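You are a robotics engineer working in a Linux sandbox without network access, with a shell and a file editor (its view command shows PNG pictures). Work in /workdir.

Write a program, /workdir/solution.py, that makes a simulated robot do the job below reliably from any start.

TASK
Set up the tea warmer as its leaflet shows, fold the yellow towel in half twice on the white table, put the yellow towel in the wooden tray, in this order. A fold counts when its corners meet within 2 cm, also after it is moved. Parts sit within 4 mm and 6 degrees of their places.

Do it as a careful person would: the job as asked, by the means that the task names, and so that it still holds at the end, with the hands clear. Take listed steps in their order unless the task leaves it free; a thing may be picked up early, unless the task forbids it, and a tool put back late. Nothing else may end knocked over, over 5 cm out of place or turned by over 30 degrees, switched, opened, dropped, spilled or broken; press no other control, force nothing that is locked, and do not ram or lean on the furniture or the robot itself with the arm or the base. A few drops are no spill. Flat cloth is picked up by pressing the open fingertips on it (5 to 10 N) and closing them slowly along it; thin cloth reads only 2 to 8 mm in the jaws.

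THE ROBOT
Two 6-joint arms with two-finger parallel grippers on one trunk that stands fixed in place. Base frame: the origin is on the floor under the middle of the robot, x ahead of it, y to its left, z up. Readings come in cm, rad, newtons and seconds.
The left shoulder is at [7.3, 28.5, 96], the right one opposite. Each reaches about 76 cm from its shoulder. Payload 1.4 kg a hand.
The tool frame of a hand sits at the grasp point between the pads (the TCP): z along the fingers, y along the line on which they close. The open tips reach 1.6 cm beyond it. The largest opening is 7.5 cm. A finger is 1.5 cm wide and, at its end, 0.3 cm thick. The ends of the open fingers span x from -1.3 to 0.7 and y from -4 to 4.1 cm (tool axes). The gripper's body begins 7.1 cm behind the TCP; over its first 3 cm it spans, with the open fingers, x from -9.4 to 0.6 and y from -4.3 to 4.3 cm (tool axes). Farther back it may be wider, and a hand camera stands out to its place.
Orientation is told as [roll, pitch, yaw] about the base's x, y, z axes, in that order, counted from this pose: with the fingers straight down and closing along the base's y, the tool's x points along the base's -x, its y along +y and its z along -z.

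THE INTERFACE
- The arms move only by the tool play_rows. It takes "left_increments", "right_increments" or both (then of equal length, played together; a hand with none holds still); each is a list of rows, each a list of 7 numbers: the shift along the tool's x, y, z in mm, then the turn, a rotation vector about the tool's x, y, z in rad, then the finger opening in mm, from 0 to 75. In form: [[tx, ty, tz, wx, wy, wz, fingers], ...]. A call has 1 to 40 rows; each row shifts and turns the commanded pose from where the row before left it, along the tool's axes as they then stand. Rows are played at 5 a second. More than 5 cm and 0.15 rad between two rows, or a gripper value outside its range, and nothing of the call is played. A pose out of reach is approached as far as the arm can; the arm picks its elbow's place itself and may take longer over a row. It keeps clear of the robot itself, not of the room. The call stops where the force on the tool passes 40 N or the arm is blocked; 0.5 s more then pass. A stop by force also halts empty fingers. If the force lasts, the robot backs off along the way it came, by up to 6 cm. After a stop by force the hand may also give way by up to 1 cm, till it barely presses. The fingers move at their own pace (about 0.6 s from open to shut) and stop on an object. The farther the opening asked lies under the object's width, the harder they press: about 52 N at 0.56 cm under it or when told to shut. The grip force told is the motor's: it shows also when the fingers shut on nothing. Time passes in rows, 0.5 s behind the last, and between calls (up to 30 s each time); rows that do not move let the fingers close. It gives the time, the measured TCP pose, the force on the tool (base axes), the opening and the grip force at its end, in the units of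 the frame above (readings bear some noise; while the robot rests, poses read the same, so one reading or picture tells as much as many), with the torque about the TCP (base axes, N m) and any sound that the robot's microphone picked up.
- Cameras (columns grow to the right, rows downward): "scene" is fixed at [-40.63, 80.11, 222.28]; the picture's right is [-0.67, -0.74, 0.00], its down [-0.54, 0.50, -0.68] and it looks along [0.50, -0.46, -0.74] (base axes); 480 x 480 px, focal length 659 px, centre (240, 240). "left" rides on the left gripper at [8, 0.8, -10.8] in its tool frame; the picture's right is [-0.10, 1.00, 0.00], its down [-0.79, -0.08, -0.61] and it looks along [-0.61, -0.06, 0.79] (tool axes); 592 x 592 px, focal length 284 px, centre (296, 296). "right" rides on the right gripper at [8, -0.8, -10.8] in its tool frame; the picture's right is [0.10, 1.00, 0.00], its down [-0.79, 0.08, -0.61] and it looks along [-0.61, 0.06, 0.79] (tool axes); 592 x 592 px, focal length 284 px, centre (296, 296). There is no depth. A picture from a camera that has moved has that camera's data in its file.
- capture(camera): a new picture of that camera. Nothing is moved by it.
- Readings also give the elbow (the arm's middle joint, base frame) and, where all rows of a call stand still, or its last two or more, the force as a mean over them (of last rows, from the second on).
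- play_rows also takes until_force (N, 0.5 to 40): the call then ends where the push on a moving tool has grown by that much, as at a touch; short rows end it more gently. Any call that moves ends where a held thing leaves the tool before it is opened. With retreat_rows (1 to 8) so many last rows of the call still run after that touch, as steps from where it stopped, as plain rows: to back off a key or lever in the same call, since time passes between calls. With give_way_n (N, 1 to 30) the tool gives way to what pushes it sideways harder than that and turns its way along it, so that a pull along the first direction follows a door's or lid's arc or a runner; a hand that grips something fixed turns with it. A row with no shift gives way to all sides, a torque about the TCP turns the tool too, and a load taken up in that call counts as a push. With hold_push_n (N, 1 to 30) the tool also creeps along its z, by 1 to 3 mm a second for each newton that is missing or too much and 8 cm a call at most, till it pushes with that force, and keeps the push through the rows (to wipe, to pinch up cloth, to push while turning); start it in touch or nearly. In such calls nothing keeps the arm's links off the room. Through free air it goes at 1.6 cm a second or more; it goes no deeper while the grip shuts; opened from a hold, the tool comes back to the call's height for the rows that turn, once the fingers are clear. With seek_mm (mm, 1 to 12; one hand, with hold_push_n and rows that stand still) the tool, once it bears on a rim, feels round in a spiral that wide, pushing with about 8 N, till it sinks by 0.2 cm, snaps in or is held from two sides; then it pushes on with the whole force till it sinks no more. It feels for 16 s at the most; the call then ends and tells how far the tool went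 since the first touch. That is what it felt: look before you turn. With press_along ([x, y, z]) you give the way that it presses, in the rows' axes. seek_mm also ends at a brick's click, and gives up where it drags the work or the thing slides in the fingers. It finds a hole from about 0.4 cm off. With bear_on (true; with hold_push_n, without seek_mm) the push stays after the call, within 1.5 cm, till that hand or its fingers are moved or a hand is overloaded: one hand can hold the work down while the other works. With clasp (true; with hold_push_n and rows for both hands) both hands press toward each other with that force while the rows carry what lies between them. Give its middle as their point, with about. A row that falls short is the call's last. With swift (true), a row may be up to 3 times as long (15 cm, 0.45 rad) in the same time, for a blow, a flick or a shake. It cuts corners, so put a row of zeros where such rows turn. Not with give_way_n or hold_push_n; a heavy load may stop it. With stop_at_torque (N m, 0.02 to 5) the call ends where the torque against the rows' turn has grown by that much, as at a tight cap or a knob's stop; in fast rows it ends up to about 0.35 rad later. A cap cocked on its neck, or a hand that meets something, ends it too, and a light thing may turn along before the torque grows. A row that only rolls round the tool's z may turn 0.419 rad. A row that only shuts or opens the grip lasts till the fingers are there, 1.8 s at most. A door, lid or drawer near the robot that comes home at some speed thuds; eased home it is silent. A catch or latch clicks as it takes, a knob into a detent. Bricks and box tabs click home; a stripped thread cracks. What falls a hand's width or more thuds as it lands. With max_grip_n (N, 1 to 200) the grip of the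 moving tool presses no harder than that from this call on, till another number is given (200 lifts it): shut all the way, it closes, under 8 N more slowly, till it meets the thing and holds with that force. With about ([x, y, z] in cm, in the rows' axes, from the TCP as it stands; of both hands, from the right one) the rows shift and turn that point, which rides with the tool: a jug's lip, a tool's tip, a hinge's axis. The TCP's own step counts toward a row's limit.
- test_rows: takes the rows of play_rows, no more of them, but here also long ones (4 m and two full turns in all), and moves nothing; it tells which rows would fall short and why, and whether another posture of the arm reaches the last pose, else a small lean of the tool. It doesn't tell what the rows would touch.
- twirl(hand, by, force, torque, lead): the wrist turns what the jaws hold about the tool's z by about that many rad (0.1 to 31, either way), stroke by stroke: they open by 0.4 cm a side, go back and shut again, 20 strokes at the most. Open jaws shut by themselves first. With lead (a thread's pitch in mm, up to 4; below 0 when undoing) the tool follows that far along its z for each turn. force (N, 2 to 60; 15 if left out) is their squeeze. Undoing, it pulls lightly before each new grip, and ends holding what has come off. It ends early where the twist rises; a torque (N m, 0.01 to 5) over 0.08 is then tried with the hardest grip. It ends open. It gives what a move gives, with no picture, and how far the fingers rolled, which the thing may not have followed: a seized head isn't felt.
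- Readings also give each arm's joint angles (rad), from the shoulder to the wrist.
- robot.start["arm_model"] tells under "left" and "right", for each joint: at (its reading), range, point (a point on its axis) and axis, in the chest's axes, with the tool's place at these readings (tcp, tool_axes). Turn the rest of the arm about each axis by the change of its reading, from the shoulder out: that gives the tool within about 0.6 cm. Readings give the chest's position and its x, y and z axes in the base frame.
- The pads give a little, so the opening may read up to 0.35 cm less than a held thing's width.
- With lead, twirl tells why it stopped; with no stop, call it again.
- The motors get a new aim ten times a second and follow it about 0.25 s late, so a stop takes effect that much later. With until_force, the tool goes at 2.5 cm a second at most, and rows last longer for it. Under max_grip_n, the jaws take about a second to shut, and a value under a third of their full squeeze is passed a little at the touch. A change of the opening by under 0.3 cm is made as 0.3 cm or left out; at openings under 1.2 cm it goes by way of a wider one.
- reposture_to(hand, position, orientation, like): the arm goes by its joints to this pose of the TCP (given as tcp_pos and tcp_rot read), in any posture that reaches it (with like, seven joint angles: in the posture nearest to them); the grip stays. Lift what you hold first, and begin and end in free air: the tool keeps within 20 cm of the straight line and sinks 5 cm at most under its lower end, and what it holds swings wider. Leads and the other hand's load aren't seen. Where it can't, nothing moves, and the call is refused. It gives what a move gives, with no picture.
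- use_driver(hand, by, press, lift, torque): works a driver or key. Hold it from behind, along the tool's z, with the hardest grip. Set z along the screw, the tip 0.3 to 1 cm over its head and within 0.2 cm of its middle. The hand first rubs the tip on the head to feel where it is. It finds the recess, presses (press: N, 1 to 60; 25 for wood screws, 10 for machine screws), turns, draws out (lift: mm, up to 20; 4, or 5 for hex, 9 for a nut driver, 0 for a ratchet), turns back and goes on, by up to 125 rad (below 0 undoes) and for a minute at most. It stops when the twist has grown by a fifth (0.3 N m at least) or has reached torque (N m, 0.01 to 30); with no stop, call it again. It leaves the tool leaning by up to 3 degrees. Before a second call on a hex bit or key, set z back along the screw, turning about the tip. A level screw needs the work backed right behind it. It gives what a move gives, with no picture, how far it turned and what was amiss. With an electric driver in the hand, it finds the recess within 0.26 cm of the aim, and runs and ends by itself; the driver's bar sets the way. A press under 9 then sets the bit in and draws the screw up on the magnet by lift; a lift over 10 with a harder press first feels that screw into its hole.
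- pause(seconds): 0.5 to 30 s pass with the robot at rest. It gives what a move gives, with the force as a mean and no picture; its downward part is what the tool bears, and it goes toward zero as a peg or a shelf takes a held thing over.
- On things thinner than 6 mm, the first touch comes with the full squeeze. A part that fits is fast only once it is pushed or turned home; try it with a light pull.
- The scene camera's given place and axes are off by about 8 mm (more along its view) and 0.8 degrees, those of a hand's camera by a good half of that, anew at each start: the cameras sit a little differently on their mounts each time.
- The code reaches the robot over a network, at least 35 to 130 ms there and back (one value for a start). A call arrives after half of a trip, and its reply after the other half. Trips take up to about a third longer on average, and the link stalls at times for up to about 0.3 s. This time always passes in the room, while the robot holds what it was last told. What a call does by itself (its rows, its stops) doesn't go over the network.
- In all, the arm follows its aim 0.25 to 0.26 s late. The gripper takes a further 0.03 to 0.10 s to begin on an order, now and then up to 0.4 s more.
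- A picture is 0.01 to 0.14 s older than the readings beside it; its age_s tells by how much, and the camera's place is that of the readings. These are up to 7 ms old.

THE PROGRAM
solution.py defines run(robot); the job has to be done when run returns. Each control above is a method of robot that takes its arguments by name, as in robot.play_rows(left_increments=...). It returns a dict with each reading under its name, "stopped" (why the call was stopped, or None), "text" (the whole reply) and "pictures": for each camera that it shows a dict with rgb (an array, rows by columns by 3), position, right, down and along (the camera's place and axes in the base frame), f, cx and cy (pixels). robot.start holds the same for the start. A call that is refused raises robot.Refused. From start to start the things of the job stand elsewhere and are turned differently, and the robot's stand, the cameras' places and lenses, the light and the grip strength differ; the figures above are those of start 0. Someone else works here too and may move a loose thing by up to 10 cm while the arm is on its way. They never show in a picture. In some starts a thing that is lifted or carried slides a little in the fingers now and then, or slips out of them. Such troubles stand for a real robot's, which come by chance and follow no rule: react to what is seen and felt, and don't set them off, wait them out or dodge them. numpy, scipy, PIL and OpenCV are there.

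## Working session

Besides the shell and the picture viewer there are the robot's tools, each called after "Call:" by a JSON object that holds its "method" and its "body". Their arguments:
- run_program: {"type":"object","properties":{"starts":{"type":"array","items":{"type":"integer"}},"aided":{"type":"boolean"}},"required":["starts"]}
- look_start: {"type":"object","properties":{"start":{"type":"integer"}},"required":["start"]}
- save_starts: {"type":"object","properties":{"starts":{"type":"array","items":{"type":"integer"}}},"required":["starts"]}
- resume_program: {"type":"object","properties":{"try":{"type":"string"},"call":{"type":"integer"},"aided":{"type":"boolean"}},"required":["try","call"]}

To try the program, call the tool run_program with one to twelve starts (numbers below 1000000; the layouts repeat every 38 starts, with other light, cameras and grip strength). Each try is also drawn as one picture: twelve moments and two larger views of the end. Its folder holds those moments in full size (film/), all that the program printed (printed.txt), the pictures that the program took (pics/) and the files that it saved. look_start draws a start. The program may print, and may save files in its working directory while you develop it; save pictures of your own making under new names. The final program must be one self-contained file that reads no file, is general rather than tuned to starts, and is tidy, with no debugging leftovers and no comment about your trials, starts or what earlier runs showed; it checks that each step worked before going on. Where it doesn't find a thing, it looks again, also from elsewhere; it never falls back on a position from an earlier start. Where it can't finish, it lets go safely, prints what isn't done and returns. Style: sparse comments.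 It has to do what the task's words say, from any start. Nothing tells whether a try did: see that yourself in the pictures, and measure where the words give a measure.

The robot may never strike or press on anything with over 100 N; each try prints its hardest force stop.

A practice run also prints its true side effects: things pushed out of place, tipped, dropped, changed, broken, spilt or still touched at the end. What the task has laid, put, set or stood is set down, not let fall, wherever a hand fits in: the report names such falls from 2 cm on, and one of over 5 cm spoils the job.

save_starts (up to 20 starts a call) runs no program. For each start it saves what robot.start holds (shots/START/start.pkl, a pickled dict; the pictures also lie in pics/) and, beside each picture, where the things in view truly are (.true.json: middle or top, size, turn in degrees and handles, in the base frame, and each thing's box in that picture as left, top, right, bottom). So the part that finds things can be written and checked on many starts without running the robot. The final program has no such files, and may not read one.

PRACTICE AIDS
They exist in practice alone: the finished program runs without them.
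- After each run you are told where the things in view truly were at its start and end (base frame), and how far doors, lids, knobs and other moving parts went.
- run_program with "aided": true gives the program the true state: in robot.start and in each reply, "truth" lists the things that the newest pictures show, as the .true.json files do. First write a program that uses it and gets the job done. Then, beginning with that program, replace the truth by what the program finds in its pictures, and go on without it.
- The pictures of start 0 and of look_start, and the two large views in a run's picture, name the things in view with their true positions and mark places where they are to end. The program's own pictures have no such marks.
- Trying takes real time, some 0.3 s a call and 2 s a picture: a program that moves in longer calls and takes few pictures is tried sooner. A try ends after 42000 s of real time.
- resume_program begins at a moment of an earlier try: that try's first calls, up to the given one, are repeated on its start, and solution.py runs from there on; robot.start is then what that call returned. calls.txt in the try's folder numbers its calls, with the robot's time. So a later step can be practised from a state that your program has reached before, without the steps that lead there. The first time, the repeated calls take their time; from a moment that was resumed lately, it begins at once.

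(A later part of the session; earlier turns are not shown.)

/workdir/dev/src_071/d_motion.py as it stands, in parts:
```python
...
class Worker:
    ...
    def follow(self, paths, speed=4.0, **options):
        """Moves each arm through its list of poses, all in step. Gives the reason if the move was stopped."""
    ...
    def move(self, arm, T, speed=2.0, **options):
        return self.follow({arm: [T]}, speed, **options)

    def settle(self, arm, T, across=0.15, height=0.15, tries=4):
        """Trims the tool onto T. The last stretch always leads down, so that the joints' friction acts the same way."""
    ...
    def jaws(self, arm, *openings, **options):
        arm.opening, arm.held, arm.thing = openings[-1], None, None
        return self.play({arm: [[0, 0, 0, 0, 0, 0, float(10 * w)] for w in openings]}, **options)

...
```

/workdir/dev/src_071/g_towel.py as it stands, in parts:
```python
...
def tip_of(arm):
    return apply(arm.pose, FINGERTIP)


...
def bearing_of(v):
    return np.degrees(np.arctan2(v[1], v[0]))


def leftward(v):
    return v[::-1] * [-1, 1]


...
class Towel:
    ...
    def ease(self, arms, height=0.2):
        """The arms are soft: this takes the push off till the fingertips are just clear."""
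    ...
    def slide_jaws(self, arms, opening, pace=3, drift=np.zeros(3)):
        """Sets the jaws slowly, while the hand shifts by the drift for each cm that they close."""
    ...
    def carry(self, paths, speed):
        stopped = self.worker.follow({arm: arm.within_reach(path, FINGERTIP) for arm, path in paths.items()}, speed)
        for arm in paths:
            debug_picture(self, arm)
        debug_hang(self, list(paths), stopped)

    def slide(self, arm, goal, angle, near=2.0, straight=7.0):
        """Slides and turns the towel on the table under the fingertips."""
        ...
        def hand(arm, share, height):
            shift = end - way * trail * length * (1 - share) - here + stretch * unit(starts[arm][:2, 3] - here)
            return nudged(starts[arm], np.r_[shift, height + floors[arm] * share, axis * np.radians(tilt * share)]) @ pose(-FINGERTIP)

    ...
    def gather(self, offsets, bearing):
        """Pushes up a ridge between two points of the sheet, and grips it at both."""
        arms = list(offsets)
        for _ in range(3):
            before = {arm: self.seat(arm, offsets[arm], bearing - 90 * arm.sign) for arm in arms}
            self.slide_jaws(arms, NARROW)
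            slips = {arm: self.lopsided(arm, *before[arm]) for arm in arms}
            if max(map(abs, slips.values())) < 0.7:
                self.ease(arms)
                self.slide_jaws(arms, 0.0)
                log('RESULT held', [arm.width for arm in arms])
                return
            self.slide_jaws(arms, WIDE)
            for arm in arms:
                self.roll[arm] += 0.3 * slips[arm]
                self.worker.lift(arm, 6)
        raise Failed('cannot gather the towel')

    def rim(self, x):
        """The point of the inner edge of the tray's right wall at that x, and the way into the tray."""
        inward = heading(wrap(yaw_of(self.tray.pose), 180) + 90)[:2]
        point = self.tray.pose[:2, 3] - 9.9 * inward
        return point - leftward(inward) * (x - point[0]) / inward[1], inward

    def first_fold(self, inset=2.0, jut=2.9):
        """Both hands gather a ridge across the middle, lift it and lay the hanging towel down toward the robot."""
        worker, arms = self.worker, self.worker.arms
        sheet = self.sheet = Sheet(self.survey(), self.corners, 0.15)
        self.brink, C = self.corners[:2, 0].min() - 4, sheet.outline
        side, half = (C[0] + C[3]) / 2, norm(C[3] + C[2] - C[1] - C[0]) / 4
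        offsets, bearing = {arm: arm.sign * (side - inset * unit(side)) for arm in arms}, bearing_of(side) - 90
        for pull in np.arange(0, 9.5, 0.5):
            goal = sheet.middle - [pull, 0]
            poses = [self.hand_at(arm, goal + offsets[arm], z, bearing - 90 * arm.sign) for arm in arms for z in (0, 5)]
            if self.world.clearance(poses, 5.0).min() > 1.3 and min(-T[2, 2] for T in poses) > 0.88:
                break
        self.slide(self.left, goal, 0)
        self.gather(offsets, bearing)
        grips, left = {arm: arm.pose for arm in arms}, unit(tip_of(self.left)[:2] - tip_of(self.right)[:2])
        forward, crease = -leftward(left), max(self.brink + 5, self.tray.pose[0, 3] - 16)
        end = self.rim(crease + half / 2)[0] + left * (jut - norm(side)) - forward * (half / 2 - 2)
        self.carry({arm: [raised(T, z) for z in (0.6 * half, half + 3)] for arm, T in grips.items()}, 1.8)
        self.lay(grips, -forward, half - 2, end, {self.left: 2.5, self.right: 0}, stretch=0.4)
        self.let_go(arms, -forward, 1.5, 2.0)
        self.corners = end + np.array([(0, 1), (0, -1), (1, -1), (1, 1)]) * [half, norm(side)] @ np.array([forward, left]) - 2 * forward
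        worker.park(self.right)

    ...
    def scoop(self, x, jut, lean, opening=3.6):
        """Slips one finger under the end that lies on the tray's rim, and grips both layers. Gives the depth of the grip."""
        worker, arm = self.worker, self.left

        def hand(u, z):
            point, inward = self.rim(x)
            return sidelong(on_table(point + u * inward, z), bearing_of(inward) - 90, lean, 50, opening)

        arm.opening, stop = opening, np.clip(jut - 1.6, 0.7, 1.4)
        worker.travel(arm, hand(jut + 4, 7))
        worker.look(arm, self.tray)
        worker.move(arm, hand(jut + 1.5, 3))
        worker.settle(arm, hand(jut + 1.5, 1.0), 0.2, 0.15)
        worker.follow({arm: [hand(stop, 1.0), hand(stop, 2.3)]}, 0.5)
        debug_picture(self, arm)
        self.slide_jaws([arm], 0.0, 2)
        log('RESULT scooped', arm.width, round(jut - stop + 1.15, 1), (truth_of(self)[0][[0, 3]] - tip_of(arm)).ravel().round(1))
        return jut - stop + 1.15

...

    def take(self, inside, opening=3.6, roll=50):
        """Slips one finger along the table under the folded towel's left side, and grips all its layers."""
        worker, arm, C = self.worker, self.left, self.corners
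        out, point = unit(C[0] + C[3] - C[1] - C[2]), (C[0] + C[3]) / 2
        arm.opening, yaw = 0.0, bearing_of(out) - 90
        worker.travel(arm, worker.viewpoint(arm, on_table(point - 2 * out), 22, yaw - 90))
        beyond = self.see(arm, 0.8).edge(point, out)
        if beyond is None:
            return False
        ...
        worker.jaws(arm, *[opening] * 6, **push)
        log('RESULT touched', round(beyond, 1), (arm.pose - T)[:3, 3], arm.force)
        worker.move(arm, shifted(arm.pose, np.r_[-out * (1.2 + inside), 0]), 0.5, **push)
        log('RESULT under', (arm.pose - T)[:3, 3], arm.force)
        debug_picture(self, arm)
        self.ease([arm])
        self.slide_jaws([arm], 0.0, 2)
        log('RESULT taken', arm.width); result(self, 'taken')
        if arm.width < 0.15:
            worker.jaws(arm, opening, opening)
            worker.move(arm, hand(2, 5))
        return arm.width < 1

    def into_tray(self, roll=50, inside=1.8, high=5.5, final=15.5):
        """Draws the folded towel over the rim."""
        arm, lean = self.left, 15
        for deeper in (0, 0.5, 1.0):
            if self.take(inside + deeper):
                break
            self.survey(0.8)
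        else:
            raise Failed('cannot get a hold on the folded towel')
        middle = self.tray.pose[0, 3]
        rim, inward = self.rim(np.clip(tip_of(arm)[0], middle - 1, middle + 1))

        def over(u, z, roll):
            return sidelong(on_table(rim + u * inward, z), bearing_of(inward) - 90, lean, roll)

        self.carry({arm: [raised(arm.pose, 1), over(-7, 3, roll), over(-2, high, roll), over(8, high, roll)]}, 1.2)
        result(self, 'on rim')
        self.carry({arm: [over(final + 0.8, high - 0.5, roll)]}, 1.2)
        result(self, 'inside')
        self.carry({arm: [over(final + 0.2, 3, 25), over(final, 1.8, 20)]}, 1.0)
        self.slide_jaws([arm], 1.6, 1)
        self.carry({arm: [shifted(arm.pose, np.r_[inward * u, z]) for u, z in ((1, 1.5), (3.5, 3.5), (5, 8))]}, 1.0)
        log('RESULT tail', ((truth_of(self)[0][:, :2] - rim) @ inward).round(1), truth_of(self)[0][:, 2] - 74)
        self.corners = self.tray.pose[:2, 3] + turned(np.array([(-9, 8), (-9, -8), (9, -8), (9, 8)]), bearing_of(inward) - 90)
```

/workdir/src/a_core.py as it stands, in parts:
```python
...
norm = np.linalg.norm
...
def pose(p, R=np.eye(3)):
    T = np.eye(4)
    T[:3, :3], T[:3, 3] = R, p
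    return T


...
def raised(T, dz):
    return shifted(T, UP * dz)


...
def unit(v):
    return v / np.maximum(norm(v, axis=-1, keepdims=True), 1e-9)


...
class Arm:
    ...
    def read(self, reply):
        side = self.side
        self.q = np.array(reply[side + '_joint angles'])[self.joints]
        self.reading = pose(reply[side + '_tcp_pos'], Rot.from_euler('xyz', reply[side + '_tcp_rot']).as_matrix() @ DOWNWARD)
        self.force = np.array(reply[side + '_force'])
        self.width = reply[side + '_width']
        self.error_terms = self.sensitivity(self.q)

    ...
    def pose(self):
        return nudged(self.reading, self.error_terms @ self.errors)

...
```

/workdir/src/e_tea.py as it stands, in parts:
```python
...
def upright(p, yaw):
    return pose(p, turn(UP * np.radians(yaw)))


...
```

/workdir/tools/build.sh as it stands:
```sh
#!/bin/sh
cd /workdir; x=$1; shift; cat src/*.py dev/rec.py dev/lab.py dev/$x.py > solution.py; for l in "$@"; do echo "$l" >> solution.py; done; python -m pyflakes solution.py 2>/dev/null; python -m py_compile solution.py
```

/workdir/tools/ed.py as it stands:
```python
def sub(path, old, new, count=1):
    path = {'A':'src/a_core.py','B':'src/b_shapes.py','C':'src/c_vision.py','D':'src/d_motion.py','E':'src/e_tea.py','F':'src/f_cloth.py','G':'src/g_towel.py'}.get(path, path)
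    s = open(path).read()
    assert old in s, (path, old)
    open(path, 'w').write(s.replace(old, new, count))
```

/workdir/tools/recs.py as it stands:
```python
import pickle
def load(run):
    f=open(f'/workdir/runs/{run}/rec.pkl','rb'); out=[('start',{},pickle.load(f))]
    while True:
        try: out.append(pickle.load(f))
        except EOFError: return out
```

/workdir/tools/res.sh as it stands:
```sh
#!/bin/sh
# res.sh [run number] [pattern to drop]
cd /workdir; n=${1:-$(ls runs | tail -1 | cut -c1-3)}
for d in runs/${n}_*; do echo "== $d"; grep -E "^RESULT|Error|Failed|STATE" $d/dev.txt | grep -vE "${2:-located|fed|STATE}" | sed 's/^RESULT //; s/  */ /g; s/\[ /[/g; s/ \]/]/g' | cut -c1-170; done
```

```bash
cd /workdir && grep -nE "hang|short|reach|held|located|slid|TOWEL" runs/069_start14/dev.txt | head -24 | cut -c1-230; grep -E "^  #(7[0-9]|8[0-2]) " runs/069_start14/dev.txt | grep -v capture | cut -c1-170
```

```text
37:  #14 t28 l n40 [ 47.42  -8.73 111.86] [-14. -50. -22.] F [0.0, 1.5, 0.1] w 7.5 0.0  row 26 (row 26: the arm can't take that pose from this posture; short by 1.  3.4s
38:  #15 t29 l n4 [ 47.45  -8.57 111.49] [-14. -49. -22.] F [-0.6, 0.7, 0.3] w 7.5 0.0  row 1 (row 1: the arm can't take that pose from this posture; short by 0.2   0.6s
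42:  #17 t31 l n21 [ 51.48 -17.92 111.68] [-40. -62.   3.] F [-0.7, 0.9, 0.2] w 7.5 0.1  row 6 (row 6: the arm is stretched; short by 1.9 cm and 0.052 rad)
69:TOWEL survey mine [ 41.   10.7  42.1 -25.5  72.5 -25.2  71.4  11. ] true [ 40.4  11.2  74.2  41.6 -25.   74.3  71.7 -24.9  74.1  70.5  11.4  74.1] top 74.3 open 1.0
84:RESULT located [48.5 -7.8] -6.0 0.96
85:RESULT slid 0 # 38 0-3 [-30.    2.5  -0.1] 1-2 [-28.1   2.6] flap [ 1.15 35.95] max 47.5 top 0.4
90:RESULT located [49.  -7.8] -4.5 0.93
113:RESULT located [47. -7.] -3.0 0.88
146:RESULT held [0.22, 0.24]
151:   hang 75 [48.1 -7.5 17.7] [0.22, 0.24]  [  0.2  17.9   4.1  -5.6 -15.5   6.2  -0.8 -19.5   6.4   2.2  16.1   4.3]
156:   hang 78 [61.1 -2.7 19.3] [0.22, 0.24]  [  2.   17.4   5.5  -5.5 -15.8   8.1  -1.  -19.5   8.1   2.8  16.2   6.3]
161:   hang 81 [43.2 -0.6  2.7] [0.22, 0.24]  [ 13.   14.6   3.4   5.4 -17.3   0.1   6.6 -19.8   0.1  12.8  13.5   2.9]
168:   hang 85 [40.4 -0.4  7.2] [2.02, 2.04]  [ 15.4  14.2   3.6   7.2 -18.7   0.1   8.5 -20.4   0.1  15.3  13.3   2.8]
178:TOWEL rough mine [ 42.1  18.6  36.4 -20.4  51.3 -22.6  57.   16.4] true [ 55.8  13.8  77.6  47.6 -19.1  74.1  48.9 -20.8  74.1  55.7  12.9  76.8] top 77.8 open 0.5
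198:   hang 100 [46.4 -2.4  8.3] [0.2]  [  7.    0.3   8.1   1.4 -16.4   0.1   2.7 -18.    0.1   6.9  -0.8   7.5]
204:   hang 103 [ 43.8 -13.3   2.3] [0.2]  [ 6.3 -1.5  3.6  4.1 -5.6  0.1  5.4 -7.3  0.1  6.1 -2.9  2.5]
207:RESULT overhang 3.6 4.01 [ 1.25 -0.4 ] -7 0.31 back 5.2
210:   hang 106 [ 43.7 -15.1   2.5] [0.2]  [ 6.3 -1.4  3.8  4.2 -3.9  0.1  5.5 -5.6  0.1  6.  -2.9  2.9]
213:   hang 108 [ 43.6 -15.8   1.8] [0.19]  [ 6.  -2.2  3.1  4.5 -3.2  0.1  5.8 -4.9  0.1  5.9 -2.9  1.8]
217:   hang 111 [ 42.7 -21.    6.4] [2.98]  [6.5 1.5 0.8 5.4 2.  0.1 6.7 0.3 0.1 6.9 1.9 0.7]
222:   hang 113 [ 47.1 -20.8   5.1] [0.0]  [2.1 1.3 0.8 1.  1.8 0.1 2.3 0.1 0.1 2.5 1.7 0.7]
226:   hang 115 [ 38.1 -19.6   6.1] [0.0]  [11.2  0.1  0.8 10.   0.6  0.1 11.3 -1.1  0.1 11.6  0.5  0.6]
234:TOWEL rough mine [ 38.9   0.7  35.3 -18.4  51.1 -21.4  54.6  -2.2] true [ 49.3 -19.5  74.8  48.1 -19.   74.1  49.4 -20.7  74.1  49.7 -19.1  74.6] top 78.1 open 0.27
251:RESULT located [48.7 -9.6] -55.2 0.92
  #70 t108 l n1 [49.72  7.43 75.89] [ -0.   0. -93.] F [0.9, -1.4, 2.3] w 2.33 0.4    2.9s
  #71 t109 l n1 [49.55  7.47 75.98] [ -1.  -0. -93.] F [0.4, -0.6, 0.4] w 2.33 0.1    2.7s
  #72 t112 l n9 [49.5   7.44 75.93] [ -1.  -1. -93.] F [0.9, -1.0, 2.3] w 0.22 52.3 {'max_grip_n': 200}   16.0s
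  #72 t112 r n9 [ 47.33 -22.49  75.94] [-3.  0. 88.] F [-0.6, -0.2, 0.7] w 0.24 52.2 {'max_grip_n': 200}   16.0s
  #73 t116 l n12 [48.78  7.69 93.36] [  6.  -4. -93.] F [-1.3, 0.4, -1.4] w 0.22 52.1    10.9s
  #73 t116 r n12 [ 46.72 -22.67  93.39] [-3.  0. 88.] F [-0.1, 0.0, -0.7] w 0.24 52.1    10.9s
  #76 t118 l n8 [61.23 12.59 94.78] [ 26.  -7. -95.] F [3.7, -1.5, 0.1] w 0.22 51.9    8.4s
  #76 t118 r n8 [ 59.29 -17.93  95.42] [-21.  -6.  88.] F [-3.0, -0.5, -1.6] w 0.24 51.7    8.4s
  #79 t125 l n32 [43.5  14.49 78.45] [ 34.  -3. -94.] F [-0.7, -1.2, 1.2] w 0.22 51.8    25.9s
  #79 t125 r n32 [ 41.   -15.29  76.96] [-39.  -1.  87.] F [0.4, 0.2, 1.1] w 0.24 51.9    25.9s
  #82 t131 l n4 [43.52 14.72 78.49] [ 34.  -3. -94.] F [0.3, 0.5, 0.6] w 2.02 0.0 {'max_grip_n': 200}   18.2s
  #82 t131 r n4 [ 40.94 -15.57  76.97] [-39.  -1.  87.] F [0.0, 0.7, 0.6] w 2.02 0.0 {'max_grip_n': 200}   18.2s
```

```bash
cd /workdir && python - <<'E'
exec(open('tools/ed.py').read())
sub('G','''                self.ease(arms)
                self.slide_jaws(arms, 0.0)''','''                self.ease(arms, 0.55)
                self.slide_jaws(arms, 0.0)''')
sub('G','''        for pull in np.arange(0, 9.5, 0.5):
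            goal = sheet.middle - [pull, 0]
''','''        point, inward = self.rim(sheet.middle[0])
        aside = np.clip(((point - sheet.middle) @ inward - norm(side) - 1.2) / 2, 0, 1)  # away from the dish
        for pull in np.arange(0, 9.5, 0.5):
            goal = sheet.middle + [-pull, aside]
''')
sub('G','''        self.slide(self.left, goal, 0)
        self.gather(offsets, bearing)
        grips, left = {arm: arm.pose for arm in arms}, unit(tip_of(self.left)[:2] - tip_of(self.right)[:2])
        forward, crease = -leftward(left), max(self.brink + 5, self.tray.pose[0, 3] - 16)
        end = self.rim(crease + half / 2)[0] + left * (jut - norm(side)) - forward * (half / 2 - 2)
        self.carry({arm: [raised(T, z) for z in (0.6 * half, half + 3)] for arm, T in grips.items()}, 1.8)
''','''        self.slide(self.left, goal, 0)
        self.gather(offsets, bearing)
        crease = max(self.brink + 5, self.tray.pose[0, 3] - 16)
        point, left = self.rim(crease + half / 2)
        forward, tips = -leftward(left), [tip_of(arm) for arm in arms]
        end = point + left * (jut - norm(side)) - forward * (half / 2 - 2)
        square = upright(np.mean(tips, axis=0), bearing_of(left) - bearing_of(tips[0] - tips[1])) @ pose(-np.mean(tips, axis=0))
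        grips = {arm: square @ arm.pose for arm in arms}
        self.carry({arm: [raised(arm.pose, z) for z in (0.6 * half, half + 3)] for arm in arms}, 1.8)
''')
sub('G','''        worker.settle(arm, hand(jut + 1.5, 1.0), 0.2, 0.15)
        worker.follow({arm: [hand(stop, 1.0), hand(stop, 2.3)]}, 0.5)''','''        worker.settle(arm, hand(jut + 1.5, 0.75), 0.2, 0.15)
        worker.follow({arm: [hand(stop, 0.75), hand(stop, 2.3)]}, 0.5)''')
sub('G','def take(self, inside, opening=3.6, roll=50):','def take(self, inside, roll, opening=3.6):')
sub('G','def into_tray(self, roll=50, inside=1.8,','def into_tray(self, roll=58, inside=1.2,')
sub('G','self.take(inside + deeper)','self.take(inside + deeper, roll)')
sub('G','''        if arm.width < 0.15:
            worker.jaws(arm, opening, opening)
            worker.move(arm, hand(2, 5))
        return arm.width < 1''','''        if arm.width > 0.15:
            return True
        worker.jaws(arm, opening, opening)
        worker.move(arm, hand(2, 5))
        return False''')
sub('G','first_fold(self, inset=2.0, jut=2.9)','first_fold(self, inset=2.0, jut=2.8)')
E
tools/build.sh x13
```

```text
(no output)
```

Call:
{"method": "run_program", "body": {"starts": [0,14,15,19,21,8], "aided": true}}

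```text
start 0: the program ran to its end; ended at 298 s after 163 calls; force stops 0; side effects: none; picture: runs/073_start0/film.png
truly, at the start (base frame, cm): green tea warmer middle [54.0, -29.5, 76.5], turned -45.0 degrees; tealight middle [42.5, -33.0, 74.8], turned -90.0 degrees; cross grate middle [36.8, -40.8, 74.6], turned -44.0 degrees; green teapot middle [51.0, -53.8, 78.4], turned 178.0 degrees; ginger piece middle [42.6, -41.6, 74.8], turned -91.0 degrees; steel infuser middle [55.2, -42.9, 77.0], turned -95.0 degrees; blooming tea ball middle [38.7, -25.1, 76.0], turned -98.0 degrees; green teapot lid middle [35.3, -60.5, 75.9], turned 89.0 degrees; yellow towel middle [51.5, -2.1, 74.1], its own corners [[35.4, 16.2, 74.2], [36.6, -20.0, 74.3], [66.7, -19.9, 74.1], [65.5, 16.4, 74.1]], 100% lying open; white table top [56.5, -13.0, 74.0], turned -90.0 degrees; towel tray top [52.2, 27.4, 74.5], turned 0.0 degrees; little dish middle [38.7, -25.1, 74.6], turned -98.0 degrees; wooden tray middle [52.2, 27.4, 75.2], turned 0.0 degrees; gingerbread roof middle [31.5, -85.5, 75.2], turned 0.0 degrees; lower tree half middle [45.5, -81.1, 78.7], turned -90.0 degrees
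truly, at the end (base frame, cm): green tea warmer middle [54.0, -29.5, 76.5], turned -45.0 degrees; tealight middle [42.5, -33.0, 74.8], turned -90.0 degrees; cross grate middle [36.8, -40.8, 74.6], turned -44.0 degrees; green teapot middle [51.0, -53.8, 78.4], turned 178.0 degrees; ginger piece middle [42.6, -41.6, 74.8], turned -91.0 degrees; steel infuser middle [55.2, -42.9, 77.0], turned -95.0 degrees; blooming tea ball middle [38.7, -25.1, 76.0], turned -98.0 degrees; green teapot lid middle [35.3, -60.5, 75.9], turned 89.0 degrees; yellow towel middle [51.7, 28.5, 75.0], its own corners [[43.3, 21.0, 75.3], [43.8, 21.1, 74.6], [42.6, 21.4, 74.7], [43.2, 21.7, 75.0]], 27% lying open; white table top [56.5, -13.0, 74.0], turned -90.0 degrees; towel tray top [52.2, 27.4, 74.5], turned 0.0 degrees; wooden tray middle [52.2, 27.4, 75.2], turned 0.0 degrees; little dish middle [38.7, -25.1, 74.6], turned -98.0 degrees

start 14: the program ran to its end; ended at 314 s after 178 calls; force stops 0; side effects: none; picture: runs/073_start14/film.png
truly, at the start (base frame, cm): green tea warmer middle [59.0, -34.5, 76.5], turned -45.0 degrees; tealight middle [46.3, -37.3, 74.8], turned -87.0 degrees; cross grate middle [43.6, -50.5, 74.6], turned -55.0 degrees; green teapot middle [58.9, -57.0, 78.4], turned 180.0 degrees; ginger piece middle [39.8, -37.5, 74.8], turned -94.0 degrees; steel infuser middle [61.5, -45.6, 77.0], turned -91.0 degrees; blooming tea ball middle [43.3, -29.8, 76.0], turned -103.0 degrees; green teapot lid middle [43.6, -65.8, 75.9], turned -176.0 degrees; yellow towel middle [56.5, -7.1, 74.1], its own corners [[40.4, 11.2, 74.2], [41.6, -25.0, 74.3], [71.7, -24.9, 74.1], [70.5, 11.4, 74.1]], 100% lying open; white table top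 [61.5, -18.0, 74.0], turned -90.0 degrees; towel tray top [56.5, 23.5, 74.5], turned 0.0 degrees; little dish middle [43.3, -29.8, 74.6], turned -103.0 degrees; wooden tray middle [56.5, 23.5, 75.2], turned 0.0 degrees
truly, at the end (base frame, cm): green tea warmer middle [59.0, -34.5, 76.5], turned -45.0 degrees; tealight middle [46.3, -37.3, 74.8], turned -87.0 degrees; cross grate middle [43.6, -50.5, 74.6], turned -55.0 degrees; green teapot middle [58.9, -57.0, 78.4], turned 180.0 degrees; ginger piece middle [39.8, -37.5, 74.8], turned -94.0 degrees; steel infuser middle [61.5, -45.6, 77.0], turned -91.0 degrees; blooming tea ball middle [43.3, -29.8, 76.0], turned -103.0 degrees; green teapot lid middle [43.6, -65.8, 75.9], turned -176.0 degrees; yellow towel middle [55.2, 22.7, 75.1], its own corners [[62.2, 9.1, 77.2], [44.8, 15.7, 74.6], [43.8, 16.7, 75.0], [46.6, 16.8, 75.1]], 37% lying open; white table top [61.5, -18.0, 74.0], turned -90.0 degrees; towel tray top [56.4, 22.5, 74.5], turned 2.0 degrees; wooden tray middle [56.4, 22.5, 75.2], turned 2.0 degrees; little dish middle [43.3, -29.8, 74.6], turned -103.0 degrees

start 15: the program ran to its end; ended at 276 s after 156 calls; force stops 0; side effects: none; picture: runs/073_start15/film.png
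truly, at the start (base frame, cm): green tea warmer middle [49.0, -19.5, 76.5], turned -45.0 degrees; tealight middle [35.9, -26.2, 74.8], turned -98.0 degrees; cross grate middle [33.7, -31.7, 74.6], turned -54.0 degrees; green teapot middle [48.0, -44.7, 78.4], turned 178.0 degrees; ginger piece middle [55.6, -35.0, 74.8], turned -117.0 degrees; steel infuser middle [48.7, -31.8, 77.0], turned -93.0 degrees; blooming tea ball middle [31.9, -14.3, 76.0], turned -79.0 degrees; green teapot lid middle [31.0, -49.7, 75.9], turned -86.0 degrees; yellow towel middle [46.5, 7.9, 74.1], its own corners [[30.4, 26.2, 74.2], [31.6, -10.0, 74.3], [61.7, -9.9, 74.1], [60.5, 26.4, 74.1]], 100% lying open; white table top [51.5, -3.0, 74.0], turned -90.0 degrees; towel tray top [45.9, 38.3, 74.5], turned -2.0 degrees; lower tree half middle [40.5, -71.1, 78.7], turned -90.0 degrees; gingerbread roof middle [26.5, -75.5, 75.2], turned 0.0 degrees; gingerbread fence middle [35.5, -75.5, 76.9], turned -90.0 degrees; little dish middle [31.9, -14.3, 74.6], turned -79.0 degrees; wooden tray middle [45.9, 38.3, 75.2], turned -2.0 degrees
truly, at the end (base frame, cm): green tea warmer middle [49.0, -19.5, 76.5], turned -45.0 degrees; tealight middle [35.9, -26.2, 74.8], turned -98.0 degrees; cross grate middle [33.7, -31.7, 74.6], turned -54.0 degrees; green teapot middle [48.0, -44.7, 78.4], turned 178.0 degrees; ginger piece middle [55.6, -35.0, 74.8], turned -117.0 degrees; steel infuser middle [48.7, -31.8, 77.0], turned -93.0 degrees; blooming tea ball middle [31.9, -14.3, 76.0], turned -79.0 degrees; green teapot lid middle [31.0, -49.7, 75.9], turned -86.0 degrees; yellow towel middle [47.5, 35.7, 75.5], its own corners [[37.8, 34.0, 75.7], [46.8, 21.4, 74.1], [45.0, 21.7,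 74.1], [49.7, 32.7, 75.0]], 34% lying open; white table top [51.5, -3.0, 74.0], turned -90.0 degrees; towel tray top [45.9, 38.1, 74.5], turned -2.0 degrees; wooden tray middle [45.9, 38.1, 75.2], turned -2.0 degrees; little dish middle [31.9, -14.3, 74.6], turned -79.0 degrees; lower tree half middle [40.5, -71.1, 78.7], turned -90.0 degrees; gingerbread fence middle [35.5, -75.5, 76.9], turned -90.0 degrees; gingerbread roof middle [26.5, -75.5, 75.2], turned 0.0 degrees

start 19: the program ran to its end; ended at 264 s after 156 calls; force stops 0; side effects: none; picture: runs/073_start19/film.png
truly, at the start (base frame, cm): green tea warmer middle [49.0, -24.5, 76.5], turned -45.0 degrees; tealight middle [48.2, -57.1, 74.8], turned 160.0 degrees; cross grate middle [32.6, -38.3, 74.6], turned -41.0 degrees; green teapot middle [48.9, -47.0, 78.4], turned 180.0 degrees; ginger piece middle [35.4, -28.5, 74.8], turned -111.0 degrees; steel infuser middle [48.2, -36.3, 77.0], turned -94.0 degrees; blooming tea ball middle [30.7, -19.0, 76.0], turned -80.0 degrees; green teapot lid middle [33.0, -53.8, 75.9], turned -116.0 degrees; yellow towel middle [46.5, 2.9, 74.1], its own corners [[30.4, 21.2, 74.2], [31.6, -15.0, 74.3], [61.7, -14.9, 74.1], [60.5, 21.4, 74.1]], 100% lying open; white table top [51.5, -8.0, 74.0], turned -90.0 degrees; towel tray top [45.4, 33.3, 74.5], turned 2.0 degrees; little dish middle [30.7, -19.0, 74.6], turned -80.0 degrees; teapot leaflet middle [68.9, -38.0, 85.4], turned -90.0 degrees; wooden tray middle [45.4, 33.3, 75.2], turned 2.0 degrees
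truly, at the end (base frame, cm): green tea warmer middle [49.0, -24.5, 76.5], turned -45.0 degrees; tealight middle [48.2, -57.1, 74.8], turned 160.0 degrees; cross grate middle [32.6, -38.3, 74.6], turned -41.0 degrees; green teapot middle [48.9, -47.0, 78.4], turned 180.0 degrees; ginger piece middle [35.4, -28.5, 74.8], turned -111.0 degrees; steel infuser middle [48.2, -36.3, 77.0], turned -94.0 degrees; blooming tea ball middle [30.7, -19.0, 76.0], turned -80.0 degrees; green teapot lid middle [33.0, -53.8, 75.9], turned -116.0 degrees; yellow towel middle [44.3, 34.0, 75.0], its own corners [[36.1, 26.6, 75.5], [37.2, 25.9, 74.6], [36.0, 26.1, 74.8], [36.5, 26.1, 75.0]], 27% lying open; white table top [51.5, -8.0, 74.0], turned -90.0 degrees; towel tray top [45.4, 33.1, 74.5], turned 2.0 degrees; wooden tray middle [45.4, 33.1, 75.2], turned 2.0 degrees; little dish middle [30.7, -19.0, 74.6], turned -80.0 degrees; lower tree half middle [40.5, -76.1, 78.7], turned -90.0 degrees; teapot leaflet middle [68.9, -38.0, 85.4], turned -90.0 degrees

start 21: the program ran to its end; ended at 304 s after 160 calls; force stops 0; side effects: none; picture: runs/073_start21/film.png
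truly, at the start (base frame, cm): green tea warmer middle [44.0, -34.5, 76.5], turned -45.0 degrees; tealight middle [30.9, -38.8, 74.8], turned -85.0 degrees; cross grate middle [28.5, -45.0, 74.6], turned -45.0 degrees; green teapot middle [43.1, -58.6, 78.4], turned 177.0 degrees; ginger piece middle [23.2, -43.4, 74.8], turned -89.0 degrees; steel infuser middle [43.0, -45.5, 77.0], turned -90.0 degrees; blooming tea ball middle [26.4, -30.9, 76.0], turned -97.0 degrees; green teapot lid middle [22.2, -63.9, 75.9], turned -162.0 degrees; yellow towel middle [41.5, -7.1, 74.1], its own corners [[25.4, 11.2, 74.2], [26.6, -25.0, 74.3], [56.7, -24.9, 74.1], [55.5, 11.4, 74.1]], 100% lying open; white table top [46.5, -18.0, 74.0], turned -90.0 degrees; towel tray top [40.1, 22.3, 74.5], turned -1.0 degrees; little dish middle [26.4, -30.9, 74.6], turned -97.0 degrees; teapot leaflet middle [63.9, -48.0, 85.4], turned -90.0 degrees; wooden tray middle [40.1, 22.3, 75.2], turned -1.0 degrees
truly, at the end (base frame, cm): green tea warmer middle [44.0, -34.5, 76.5], turned -45.0 degrees; tealight middle [30.9, -38.8, 74.8], turned -85.0 degrees; cross grate middle [28.5, -45.0, 74.6], turned -45.0 degrees; green teapot middle [43.1, -58.6, 78.4], turned 177.0 degrees; ginger piece middle [23.2, -43.4, 74.8], turned -89.0 degrees; steel infuser middle [43.0, -45.5, 77.0], turned -90.0 degrees; blooming tea ball middle [26.4, -30.9, 76.0], turned -97.0 degrees; green teapot lid middle [22.2, -63.9, 75.9], turned -162.0 degrees; yellow towel middle [39.5, 23.2, 75.0], its own corners [[31.7, 14.9, 75.3], [32.1, 15.2, 74.6], [31.1, 15.7, 74.8], [31.8, 15.6, 75.0]], 27% lying open; white table top [46.5, -18.0, 74.0], turned -90.0 degrees; towel tray top [40.1, 21.9,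 74.5], turned 0.0 degrees; wooden tray middle [40.1, 21.9, 75.2], turned 0.0 degrees; little dish middle [26.4, -30.9, 74.6], turned -97.0 degrees; teapot leaflet middle [63.9, -48.0, 85.4], turned -90.0 degrees

start 8: the program ran to its end; ended at 299 s after 162 calls; force stops 0; side effects: none; picture: runs/073_start8/film.png
truly, at the start (base frame, cm): green tea warmer middle [59.0, -29.5, 76.5], turned -45.0 degrees; tealight middle [46.9, -35.2, 74.8], turned -94.0 degrees; cross grate middle [44.0, -43.0, 74.6], turned -45.0 degrees; green teapot middle [59.1, -52.1, 78.4], turned -179.0 degrees; ginger piece middle [39.8, -36.9, 74.8], turned -99.0 degrees; steel infuser middle [58.0, -40.5, 77.0], turned -90.0 degrees; blooming tea ball middle [40.7, -27.6, 76.0], turned -101.0 degrees; green teapot lid middle [41.6, -58.0, 75.9], turned -88.0 degrees; yellow towel middle [56.5, -2.1, 74.1], its own corners [[40.4, 16.2, 74.2], [41.6, -20.0, 74.3], [71.7, -19.9, 74.1], [70.5, 16.4, 74.1]], 100% lying open; white table top [61.5, -13.0, 74.0], turned -90.0 degrees; towel tray top [57.9, 28.1, 74.5], turned 2.0 degrees; little dish middle [40.7, -27.6, 74.6], turned -101.0 degrees; wooden tray middle [57.9, 28.1, 75.2], turned 2.0 degrees
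truly, at the end (base frame, cm): green tea warmer middle [59.0, -29.5, 76.5], turned -45.0 degrees; tealight middle [46.9, -35.2, 74.8], turned -94.0 degrees; cross grate middle [44.0, -43.0, 74.6], turned -45.0 degrees; green teapot middle [59.1, -52.1, 78.4], turned -179.0 degrees; ginger piece middle [39.8, -36.9, 74.8], turned -99.0 degrees; steel infuser middle [58.0, -40.5, 77.0], turned -90.0 degrees; blooming tea ball middle [40.7, -27.6, 76.0], turned -101.0 degrees; green teapot lid middle [41.6, -58.0, 75.9], turned -88.0 degrees; yellow towel middle [57.5, 29.5, 75.0], its own corners [[49.7, 22.0, 75.4], [49.2, 22.3, 74.6], [48.3, 22.3, 74.7], [49.7, 21.7, 75.1]], 28% lying open; white table top [61.5, -13.0, 74.0], turned -90.0 degrees; towel tray top [57.9, 28.1, 74.5], turned 2.0 degrees; wooden tray middle [57.9, 28.1, 75.2], turned 2.0 degrees; little dish middle [40.7, -27.6, 74.6], turned -101.0 degrees
```

```bash
cd /workdir && tools/res.sh 073 'fed|STATE|miss|rim|inside|located|stroked|released|turning|slid|far corner|touched|under|taken #'
```

```text
== runs/073_start0
held [0.2, 0.2]
fold1 # 85 0-3 [-0.3 0.8 -2.8] 1-2 [0.3 1.] top 3.8
tab 50.5 2.4 true [49.8 50.1] [1.59 0.79] [1. 3.8]
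scooped 0.23 2.8 [6.9 2. 0.6 7.3 0.1 0.7]
overhang 4.2 4.2 [1.55 0.] 4 0.65 back 7.3
landed [0.3 -0.5 2.] [6.2 -4. 6.5 -3.4 6.2 -4.5 6.3 -3.9]
fold2 # 115 0-3 [-0.1 -0.1 0.3] 1-2 [0.3 1.1] flap [-0.1 0.] max 1.2 top 3.0
turned # 139 0-3 [-0.2 0. 0.3] 1-2 [1.1 -0.3] flap [-0.05 0.15] max 1.2 top 2.6
taken 0.26
tail [3. 3.1 3.4 3.7] [1.3 0.6 0.7 1.]
end # 163 0-3 [0.1 -0.7 0.3] 1-2 [1.2 -0.3] flap [0.05 0.1] max 1.2 top 3.1
== runs/073_start14
held [0.2, 0.2]
fold1 # 87 0-3 [-0.2 1.1 -2.3] 1-2 [0.2 1.] top 3.8
tab 55.2 2.3 true [54.3 54.5] [1.78 0.67] [1.5 3.8]
scooped 0.19 2.8 [7.1 2. -2. 7. 1.8 -0.7]
overhang 4.2 5.83 [0.2 -1.55] 4 0.35 back 4.6
landed [0.1 -0.3 1.6] [9.2 16.4 7. -3.4 6.8 -4.3 7.2 -1.9]
fold2 # 119 0-3 [2. 18.3 -0.4] 1-2 [0.2 0.9] flap [1.3 11.1] max 20.8 top 3.5
turned # 154 0-3 [19.9 -2.4 -0.3] 1-2 [1. -0.1] flap [11.55 -0.05] max 22.0 top 2.9
taken 0.19
tail [-4.8 2.6 3.6 3.6] [3.2 0.6 1. 1.1]
end # 178 0-3 [15.6 -7.7 2.1] 1-2 [1. -1.] flap [10.1 -3.25] max 20.0 top 3.3
== runs/073_start15
held [0.19, 0.24]
fold1 # 83 0-3 [-0.3 2.7 -1.3] 1-2 [1.1 1.5] top 4.3
tab 45.8 2.2 true [45.6 45.9] [1.78 -0.91] [2. 3.3]
scooped 0.2 2.7 [7.2 1.5 0.7 7.4 -0.8 -0.3]
overhang 4.1 3.21 [-1.75 1.15] -1 0.41 back 7.0
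landed [0.1 -0.1 1.6] [6.1 -3.9 7.3 -2.8 6.3 -4.4 7.1 8.1]
fold2 # 112 0-3 [-1. -12. 0.1] 1-2 [1. 1.6] flap [-0.2 5.7] max 12.5 top 3.9
turned # 132 0-3 [-12. 0.5 0.1] 1-2 [1.6 -0.9] flap [5.6 0.7] max 12.4 top 3.7
taken 0.2
tail [4.8 -7.5 -7.3 3.8] [1.7 0.1 0.1 1.]
end # 156 0-3 [-11.9 1.3 0.7] 1-2 [1.8 -0.3] flap [-2.15 11.8] max 15.6 top 4.0
== runs/073_start19
held [0.2, 0.22]
fold1 # 82 0-3 [-0.3 1.7 -2.3] 1-2 [0.1 0.9] top 4.1
tab 45.1 2.3 true [44.8 45.1] [1.72 0.] [1.8 4.1]
scooped 0.25 2.8 [7. 2.1 0.5 7.4 0.1 1.]
overhang 4.2 4.49 [1.55 -0.2] 1 0.83 back 7.3
landed [0.2 -0.2 1.7] [6.6 -4.2 6.8 -3.9 6.7 -4.8 6.7 -4.3]
fold2 # 111 0-3 [-0.1 0.1 0.5] 1-2 [0.1 0.9] flap [-0.1 0.1] max 1.0 top 3.2
turned # 133 0-3 [0.1 0.1 0.5] 1-2 [0.9 -0.2] flap [-0. 0.05] max 1.0 top 3.2
taken 0.25
tail [3.1 2.4 2.6 2.6] [1.5 0.6 0.8 1.]
end # 156 0-3 [-0.4 0.5 0.5] 1-2 [1.2 -0.2] flap [-0.3 0.35] max 1.6 top 4.0
== runs/073_start21
held [0.18, 0.22]
fold1 # 84 0-3 [0.2 2. -1.7] 1-2 [-0.4 0.8] top 3.9
tab 39.1 1.9 true [39.1 38.9] [1.71 -0.29] [2.2 3.9]
scooped 0.18 2.4 [7.4 1.7 0.1 7.4 -0.6 0.7]
overhang 3.8 3.25 [-0.7 0.75] 3 0.64 back 7.4
landed [-0. -0.3 1.7] [7.1 -2.9 6.2 -2.7 6.6 -3.5 6.9 -2.9]
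fold2 # 113 0-3 [0.3 0. 0.3] 1-2 [-0.6 0.6] flap [0.65 0.4] max 1.3 top 4.3
turned # 136 0-3 [-0.2 -0.3 0.3] 1-2 [0.8 0.3] flap [0.1 -0.7] max 1.3 top 4.3
taken 0.22
tail [2. 2.3 2.8 2.7] [1.3 0.6 0.8 1.]
end # 160 0-3 [-0.1 -0.7 0.3] 1-2 [1. -0.5] flap [0.15 -0.2] max 1.1 top 4.0
== runs/073_start8
held [0.19, 0.19]
fold1 # 84 0-3 [-0.5 0.6 -2.1] 1-2 [-0.5 0.6] top 3.2
tab 56.5 2.3 true [55.5 56.] [1.82 1.2] [1.1 3.2]
scooped 0.26 2.8 [6.6 2. 0.8 7.1 0.7 1.1]
overhang 4.2 3.45 [-0. 0.85] 2 0.52 back 4.6
landed [0. -0.2 1.4] [6.9 -2.2 6.3 -2.6 6.7 -3.3 7.3 -2.]
fold2 # 113 0-3 [-0.4 -0.2 0.2] 1-2 [-0.4 0.7] flap [0.6 0.85] max 1.5 top 2.7
turned # 137 0-3 [-0.3 0.5 0.2] 1-2 [0.8 0.4] flap [0.65 -0.15] max 1.3 top 2.6
taken 0.29
tail [3.4 3.7 3.7 3.1] [1.4 0.6 0.7 1.1]
end # 162 0-3 [0. 0.3 0.3] 1-2 [0.9 0.] flap [0.95 -0.45] max 1.6 top 3.4
```

```bash
cd /workdir && for s in 14 15 19; do grep -nE "capture|RESULT (tab|scooped)" runs/073_start$s/dev.txt | awk '/RESULT tab/{f=1} f&&c<4{print; c++}' | cut -c1-60; grep -B8 "RESULT tab" runs/073_start$s/dev.txt | grep capture; done; python tools/pm.py 4 390 0,0,592,420 073_start14:89-102l 073_start15:85-96l
```

```text
185:RESULT tab 55.2 2.3 true [54.3 54.5] [1.78 0.67] [1.5 3.
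188:  #93 capture {'camera': 'left'} 0.6s
196:  #100 capture {'camera': 'left'} 2.7s
198:RESULT scooped 0.19 2.8 [ 7.1  2.  -2.   7.   1.8 -0.7]
  #89 capture {'camera': 'left'} 0.6s
  #91 capture {'camera': 'left'} 0.6s
186:RESULT tab 45.8 2.2 true [45.6 45.9] [ 1.78 -0.91] [2.  
189:  #89 capture {'camera': 'left'} 0.7s
195:  #93 capture {'camera': 'left'} 0.6s
197:RESULT scooped 0.2 2.7 [ 7.2  1.5  0.7  7.4 -0.8 -0.3]
  #85 capture {'camera': 'left'} 0.6s
  #87 capture {'camera': 'left'} 0.5s
179:RESULT tab 45.1 2.3 true [44.8 45.1] [1.72 0.  ] [1.8 4.
182:  #88 capture {'camera': 'left'} 0.6s
187:  #92 capture {'camera': 'left'} 0.8s
189:RESULT scooped 0.25 2.8 [7.  2.1 0.5 7.4 0.1 1. ]
  #84 capture {'camera': 'left'} 0.5s
  #86 capture {'camera': 'left'} 0.6s
```

View /workdir/view/m.png

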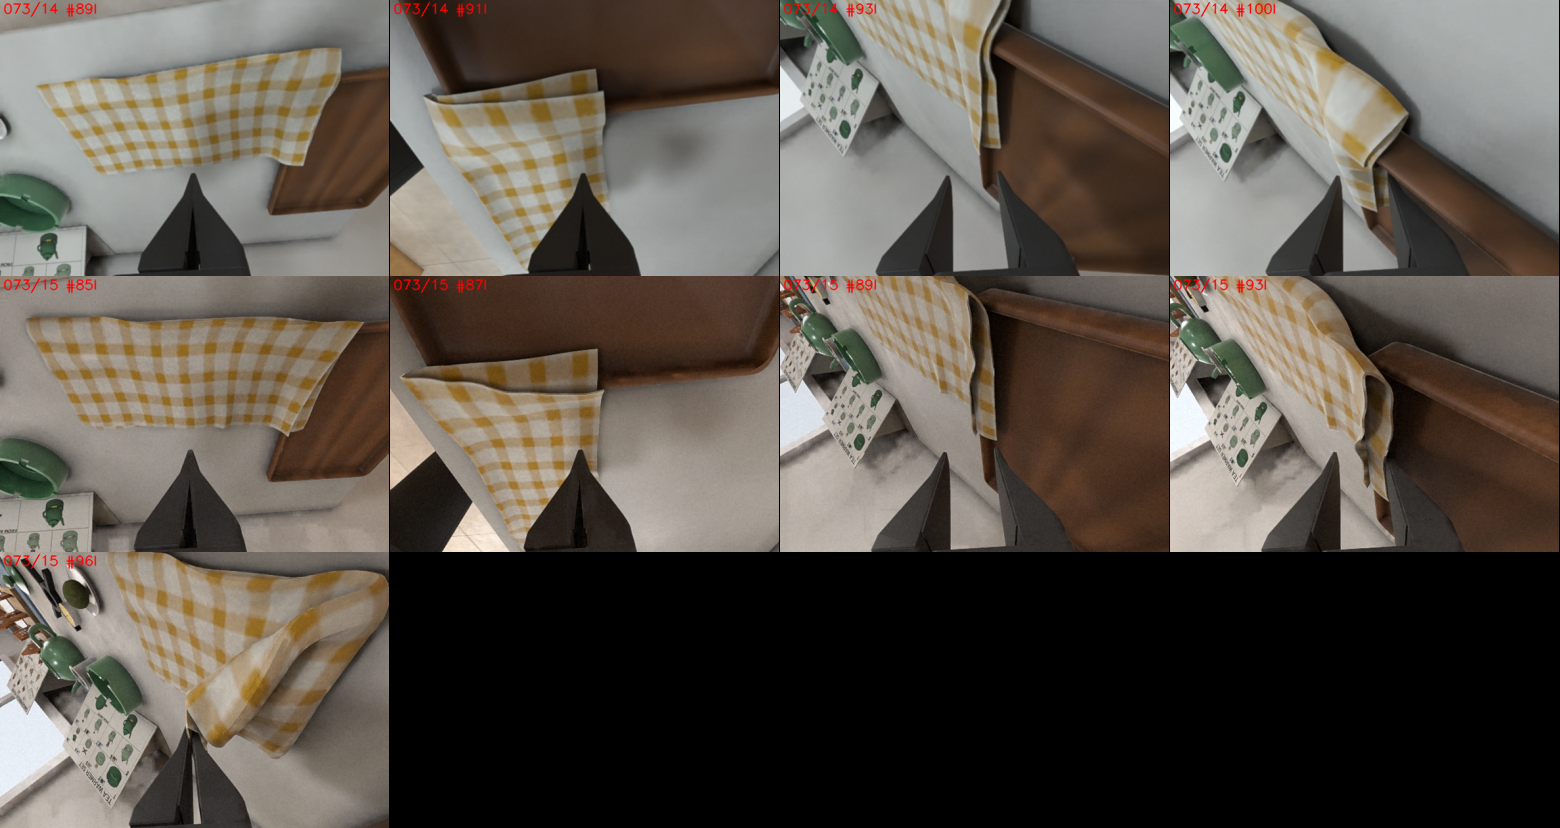

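```bash
cd /workdir && sed -n 186,200p runs/073_start14/dev.txt | cut -c1-170; grep "far corner" runs/073_start*/dev.txt | cut -c1-120; for s in 0 19 21 8; do grep -B8 "RESULT scooped" runs/073_start$s/dev.txt | grep " l n" | cut -c1-100; echo; done
```

```text
  #92 t160 l n24 [47.94 20.25 82.75] [-54. -19.  25.] F [0.4, -0.2, 0.1] w 3.6 0.0    3.8s
   travel left [47.2  20.62 83.57] 0 height 83.6 miss [0.01 0.07 0.27]
  #93 capture {'camera': 'left'} 0.6s
     met warme:0.67/128 teapo:0.95/19 infus:0.81/21 tray:0.76/121  
  #94 t161 l n3 [47.84 17.62 79.57] [-55. -20.  25.] F [0.3, 0.8, 0.3] w 3.6 0.0    0.9s
  #95 t163 l n5 [47.78 17.66 77.07] [-55. -19.  25.] F [0.0, 0.0, 1.3] w 3.6 0.1    1.1s
  #96 t163 l n1 [47.88 17.66 77.06] [-55. -20.  25.] F [-0.2, -0.2, 2.0] w 3.59 0.2    1.0s
  #97 t164 l n1 [47.88 17.57 77.06] [-55. -20.  25.] F [-1.2, 0.2, 1.4] w 3.59 0.1    1.5s
  #98 t165 l n1 [47.88 17.62 77.04] [-55. -20.  25.] F [-0.1, 0.9, 3.1] w 3.59 0.0    0.9s
  #99 t168 l n11 [47.09 14.6  77.27] [-54. -18.  25.] F [0.1, -0.7, -0.4] w 3.6 0.0    9.0s
  #100 capture {'camera': 'left'} 2.7s
  #101 t171 l n10 [47.03 14.65 77.23] [-53. -18.  25.] F [0.4, -0.7, -0.5] w 0.19 51.8 {'max_grip_n': 200}   12.8s
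RESULT scooped 0.19 2.8 [ 7.1  2.  -2.   7.   1.8 -0.7]
  #102 t175 l n15 [47.01 -1.51 83.24] [-51. -24.  27.] F [-3.1, 1.5, 1.1] w 0.19 51.9    13.8s
  #103 capture {'camera': 'left'} 1.0s
runs/073_start0/dev.txt:RESULT far corner 20 [ 0.39 -0.51] [-0.25  0.33]
runs/073_start14/dev.txt:RESULT far corner 36 [ 0.42 -0.43] [-0.34  0.47]
runs/073_start15/dev.txt:RESULT far corner 20 [ 0.75 -0.56] [-0.21  0.55]
runs/073_start19/dev.txt:RESULT far corner 20 [ 0.3  -0.85] [-0.4   0.45]
runs/073_start21/dev.txt:RESULT far corner 20 [ 0.54 -1.2 ] [-0.17  0.37]
runs/073_start8/dev.txt:RESULT far corner 36 [ 0.83 -1.16] [-0.01  0.57]
  #92 t159 l n3 [42.87 22.41 81.25] [-56. -15.  17.] F [0.5, 0.6, 1.3] w 3.6 0.0    1.0s
  #93 t161 l n5 [42.44 22.31 78.49] [-56. -14.  17.] F [-0.4, -0.3, 0.6] w 3.6 0.0    1.1s
  #94 t162 l n1 [42.72 22.33 78.55] [-56. -14.  17.] F [0.3, 0.4, 0.1] w 3.6 0.1    0.6s
  #95 t164 l n11 [42.35 18.99 80.01] [-56. -14.  16.] F [1.6, 0.8, -1.5] w 3.6 0.1    5.8s
  #97 t168 l n10 [42.42 18.99 80.1 ] [-56. -14.  16.] F [-0.6, -0.5, 0.5] w 0.23 51.7 {'max_grip_n':

  #89 t149 l n3 [38.03 27.09 79.88] [-52. -13.  18.] F [-1.3, -1.0, 1.2] w 3.6 0.0    0.9s
  #90 t151 l n5 [37.9  27.19 77.26] [-52. -12.  17.] F [-1.0, -0.5, 1.0] w 3.6 0.2    1.4s
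  #91 t154 l n11 [37.9  24.16 78.36] [-52. -12.  17.] F [0.2, 0.3, 0.1] w 3.6 0.1    8.3s
  #93 t158 l n10 [37.96 24.12 78.52] [-52. -12.  17.] F [-0.2, 0.3, 0.6] w 0.25 38.5 {'max_grip_n': 

  #91 t164 l n3 [31.93 16.46 80.37] [-54. -14.  15.] F [-0.9, 0.9, 0.8] w 3.59 0.0    1.0s
  #92 t166 l n5 [31.7  16.39 77.86] [-55. -14.  15.] F [-0.4, 0.4, 3.4] w 3.59 0.1    1.2s
  #93 t169 l n10 [31.5  13.55 79.23] [-54. -13.  14.] F [-1.3, -0.5, -1.1] w 3.59 0.1    7.7s
  #95 t172 l n10 [31.49 13.61 79.19] [-54. -14.  15.] F [-0.5, 0.4, 0.2] w 0.18 54.6 {'max_grip_n': 

  #91 t162 l n3 [48.55 22.08 80.09] [-54. -18.  29.] F [-0.8, 1.1, 0.0] w 3.58 0.0    0.9s
  #92 t164 l n5 [48.32 22.02 77.32] [-54. -17.  29.] F [0.0, -0.2, 0.6] w 3.58 0.0    1.1s
  #93 t167 l n11 [48.66 18.96 78.64] [-54. -18.  29.] F [-0.1, -0.3, -0.3] w 3.58 0.1    6.0s
  #95 t171 l n10 [48.57 18.92 78.66] [-54. -17.  29.] F [0.2, -0.2, -0.3] w 0.26 49.7 {'max_grip_n':
```

```bash
cd /workdir && python tools/pm.py 4 390 170,130,450,410 073_start14:93,100,103 073_start8:94 073_start15:93 073_start21:94 073_start19:92 073_start0:96; grep -A3 "#102" runs/073_start14/dev.txt | cut -c1-200 | grep hang
```

```text
   hang 103 [46.9 -2.2  8.3] [0.19]  [ 10.   14.3   3.3   8.5 -16.1   0.1   8.3 -17.1   0.2   6.9   2.5   8.4]
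```

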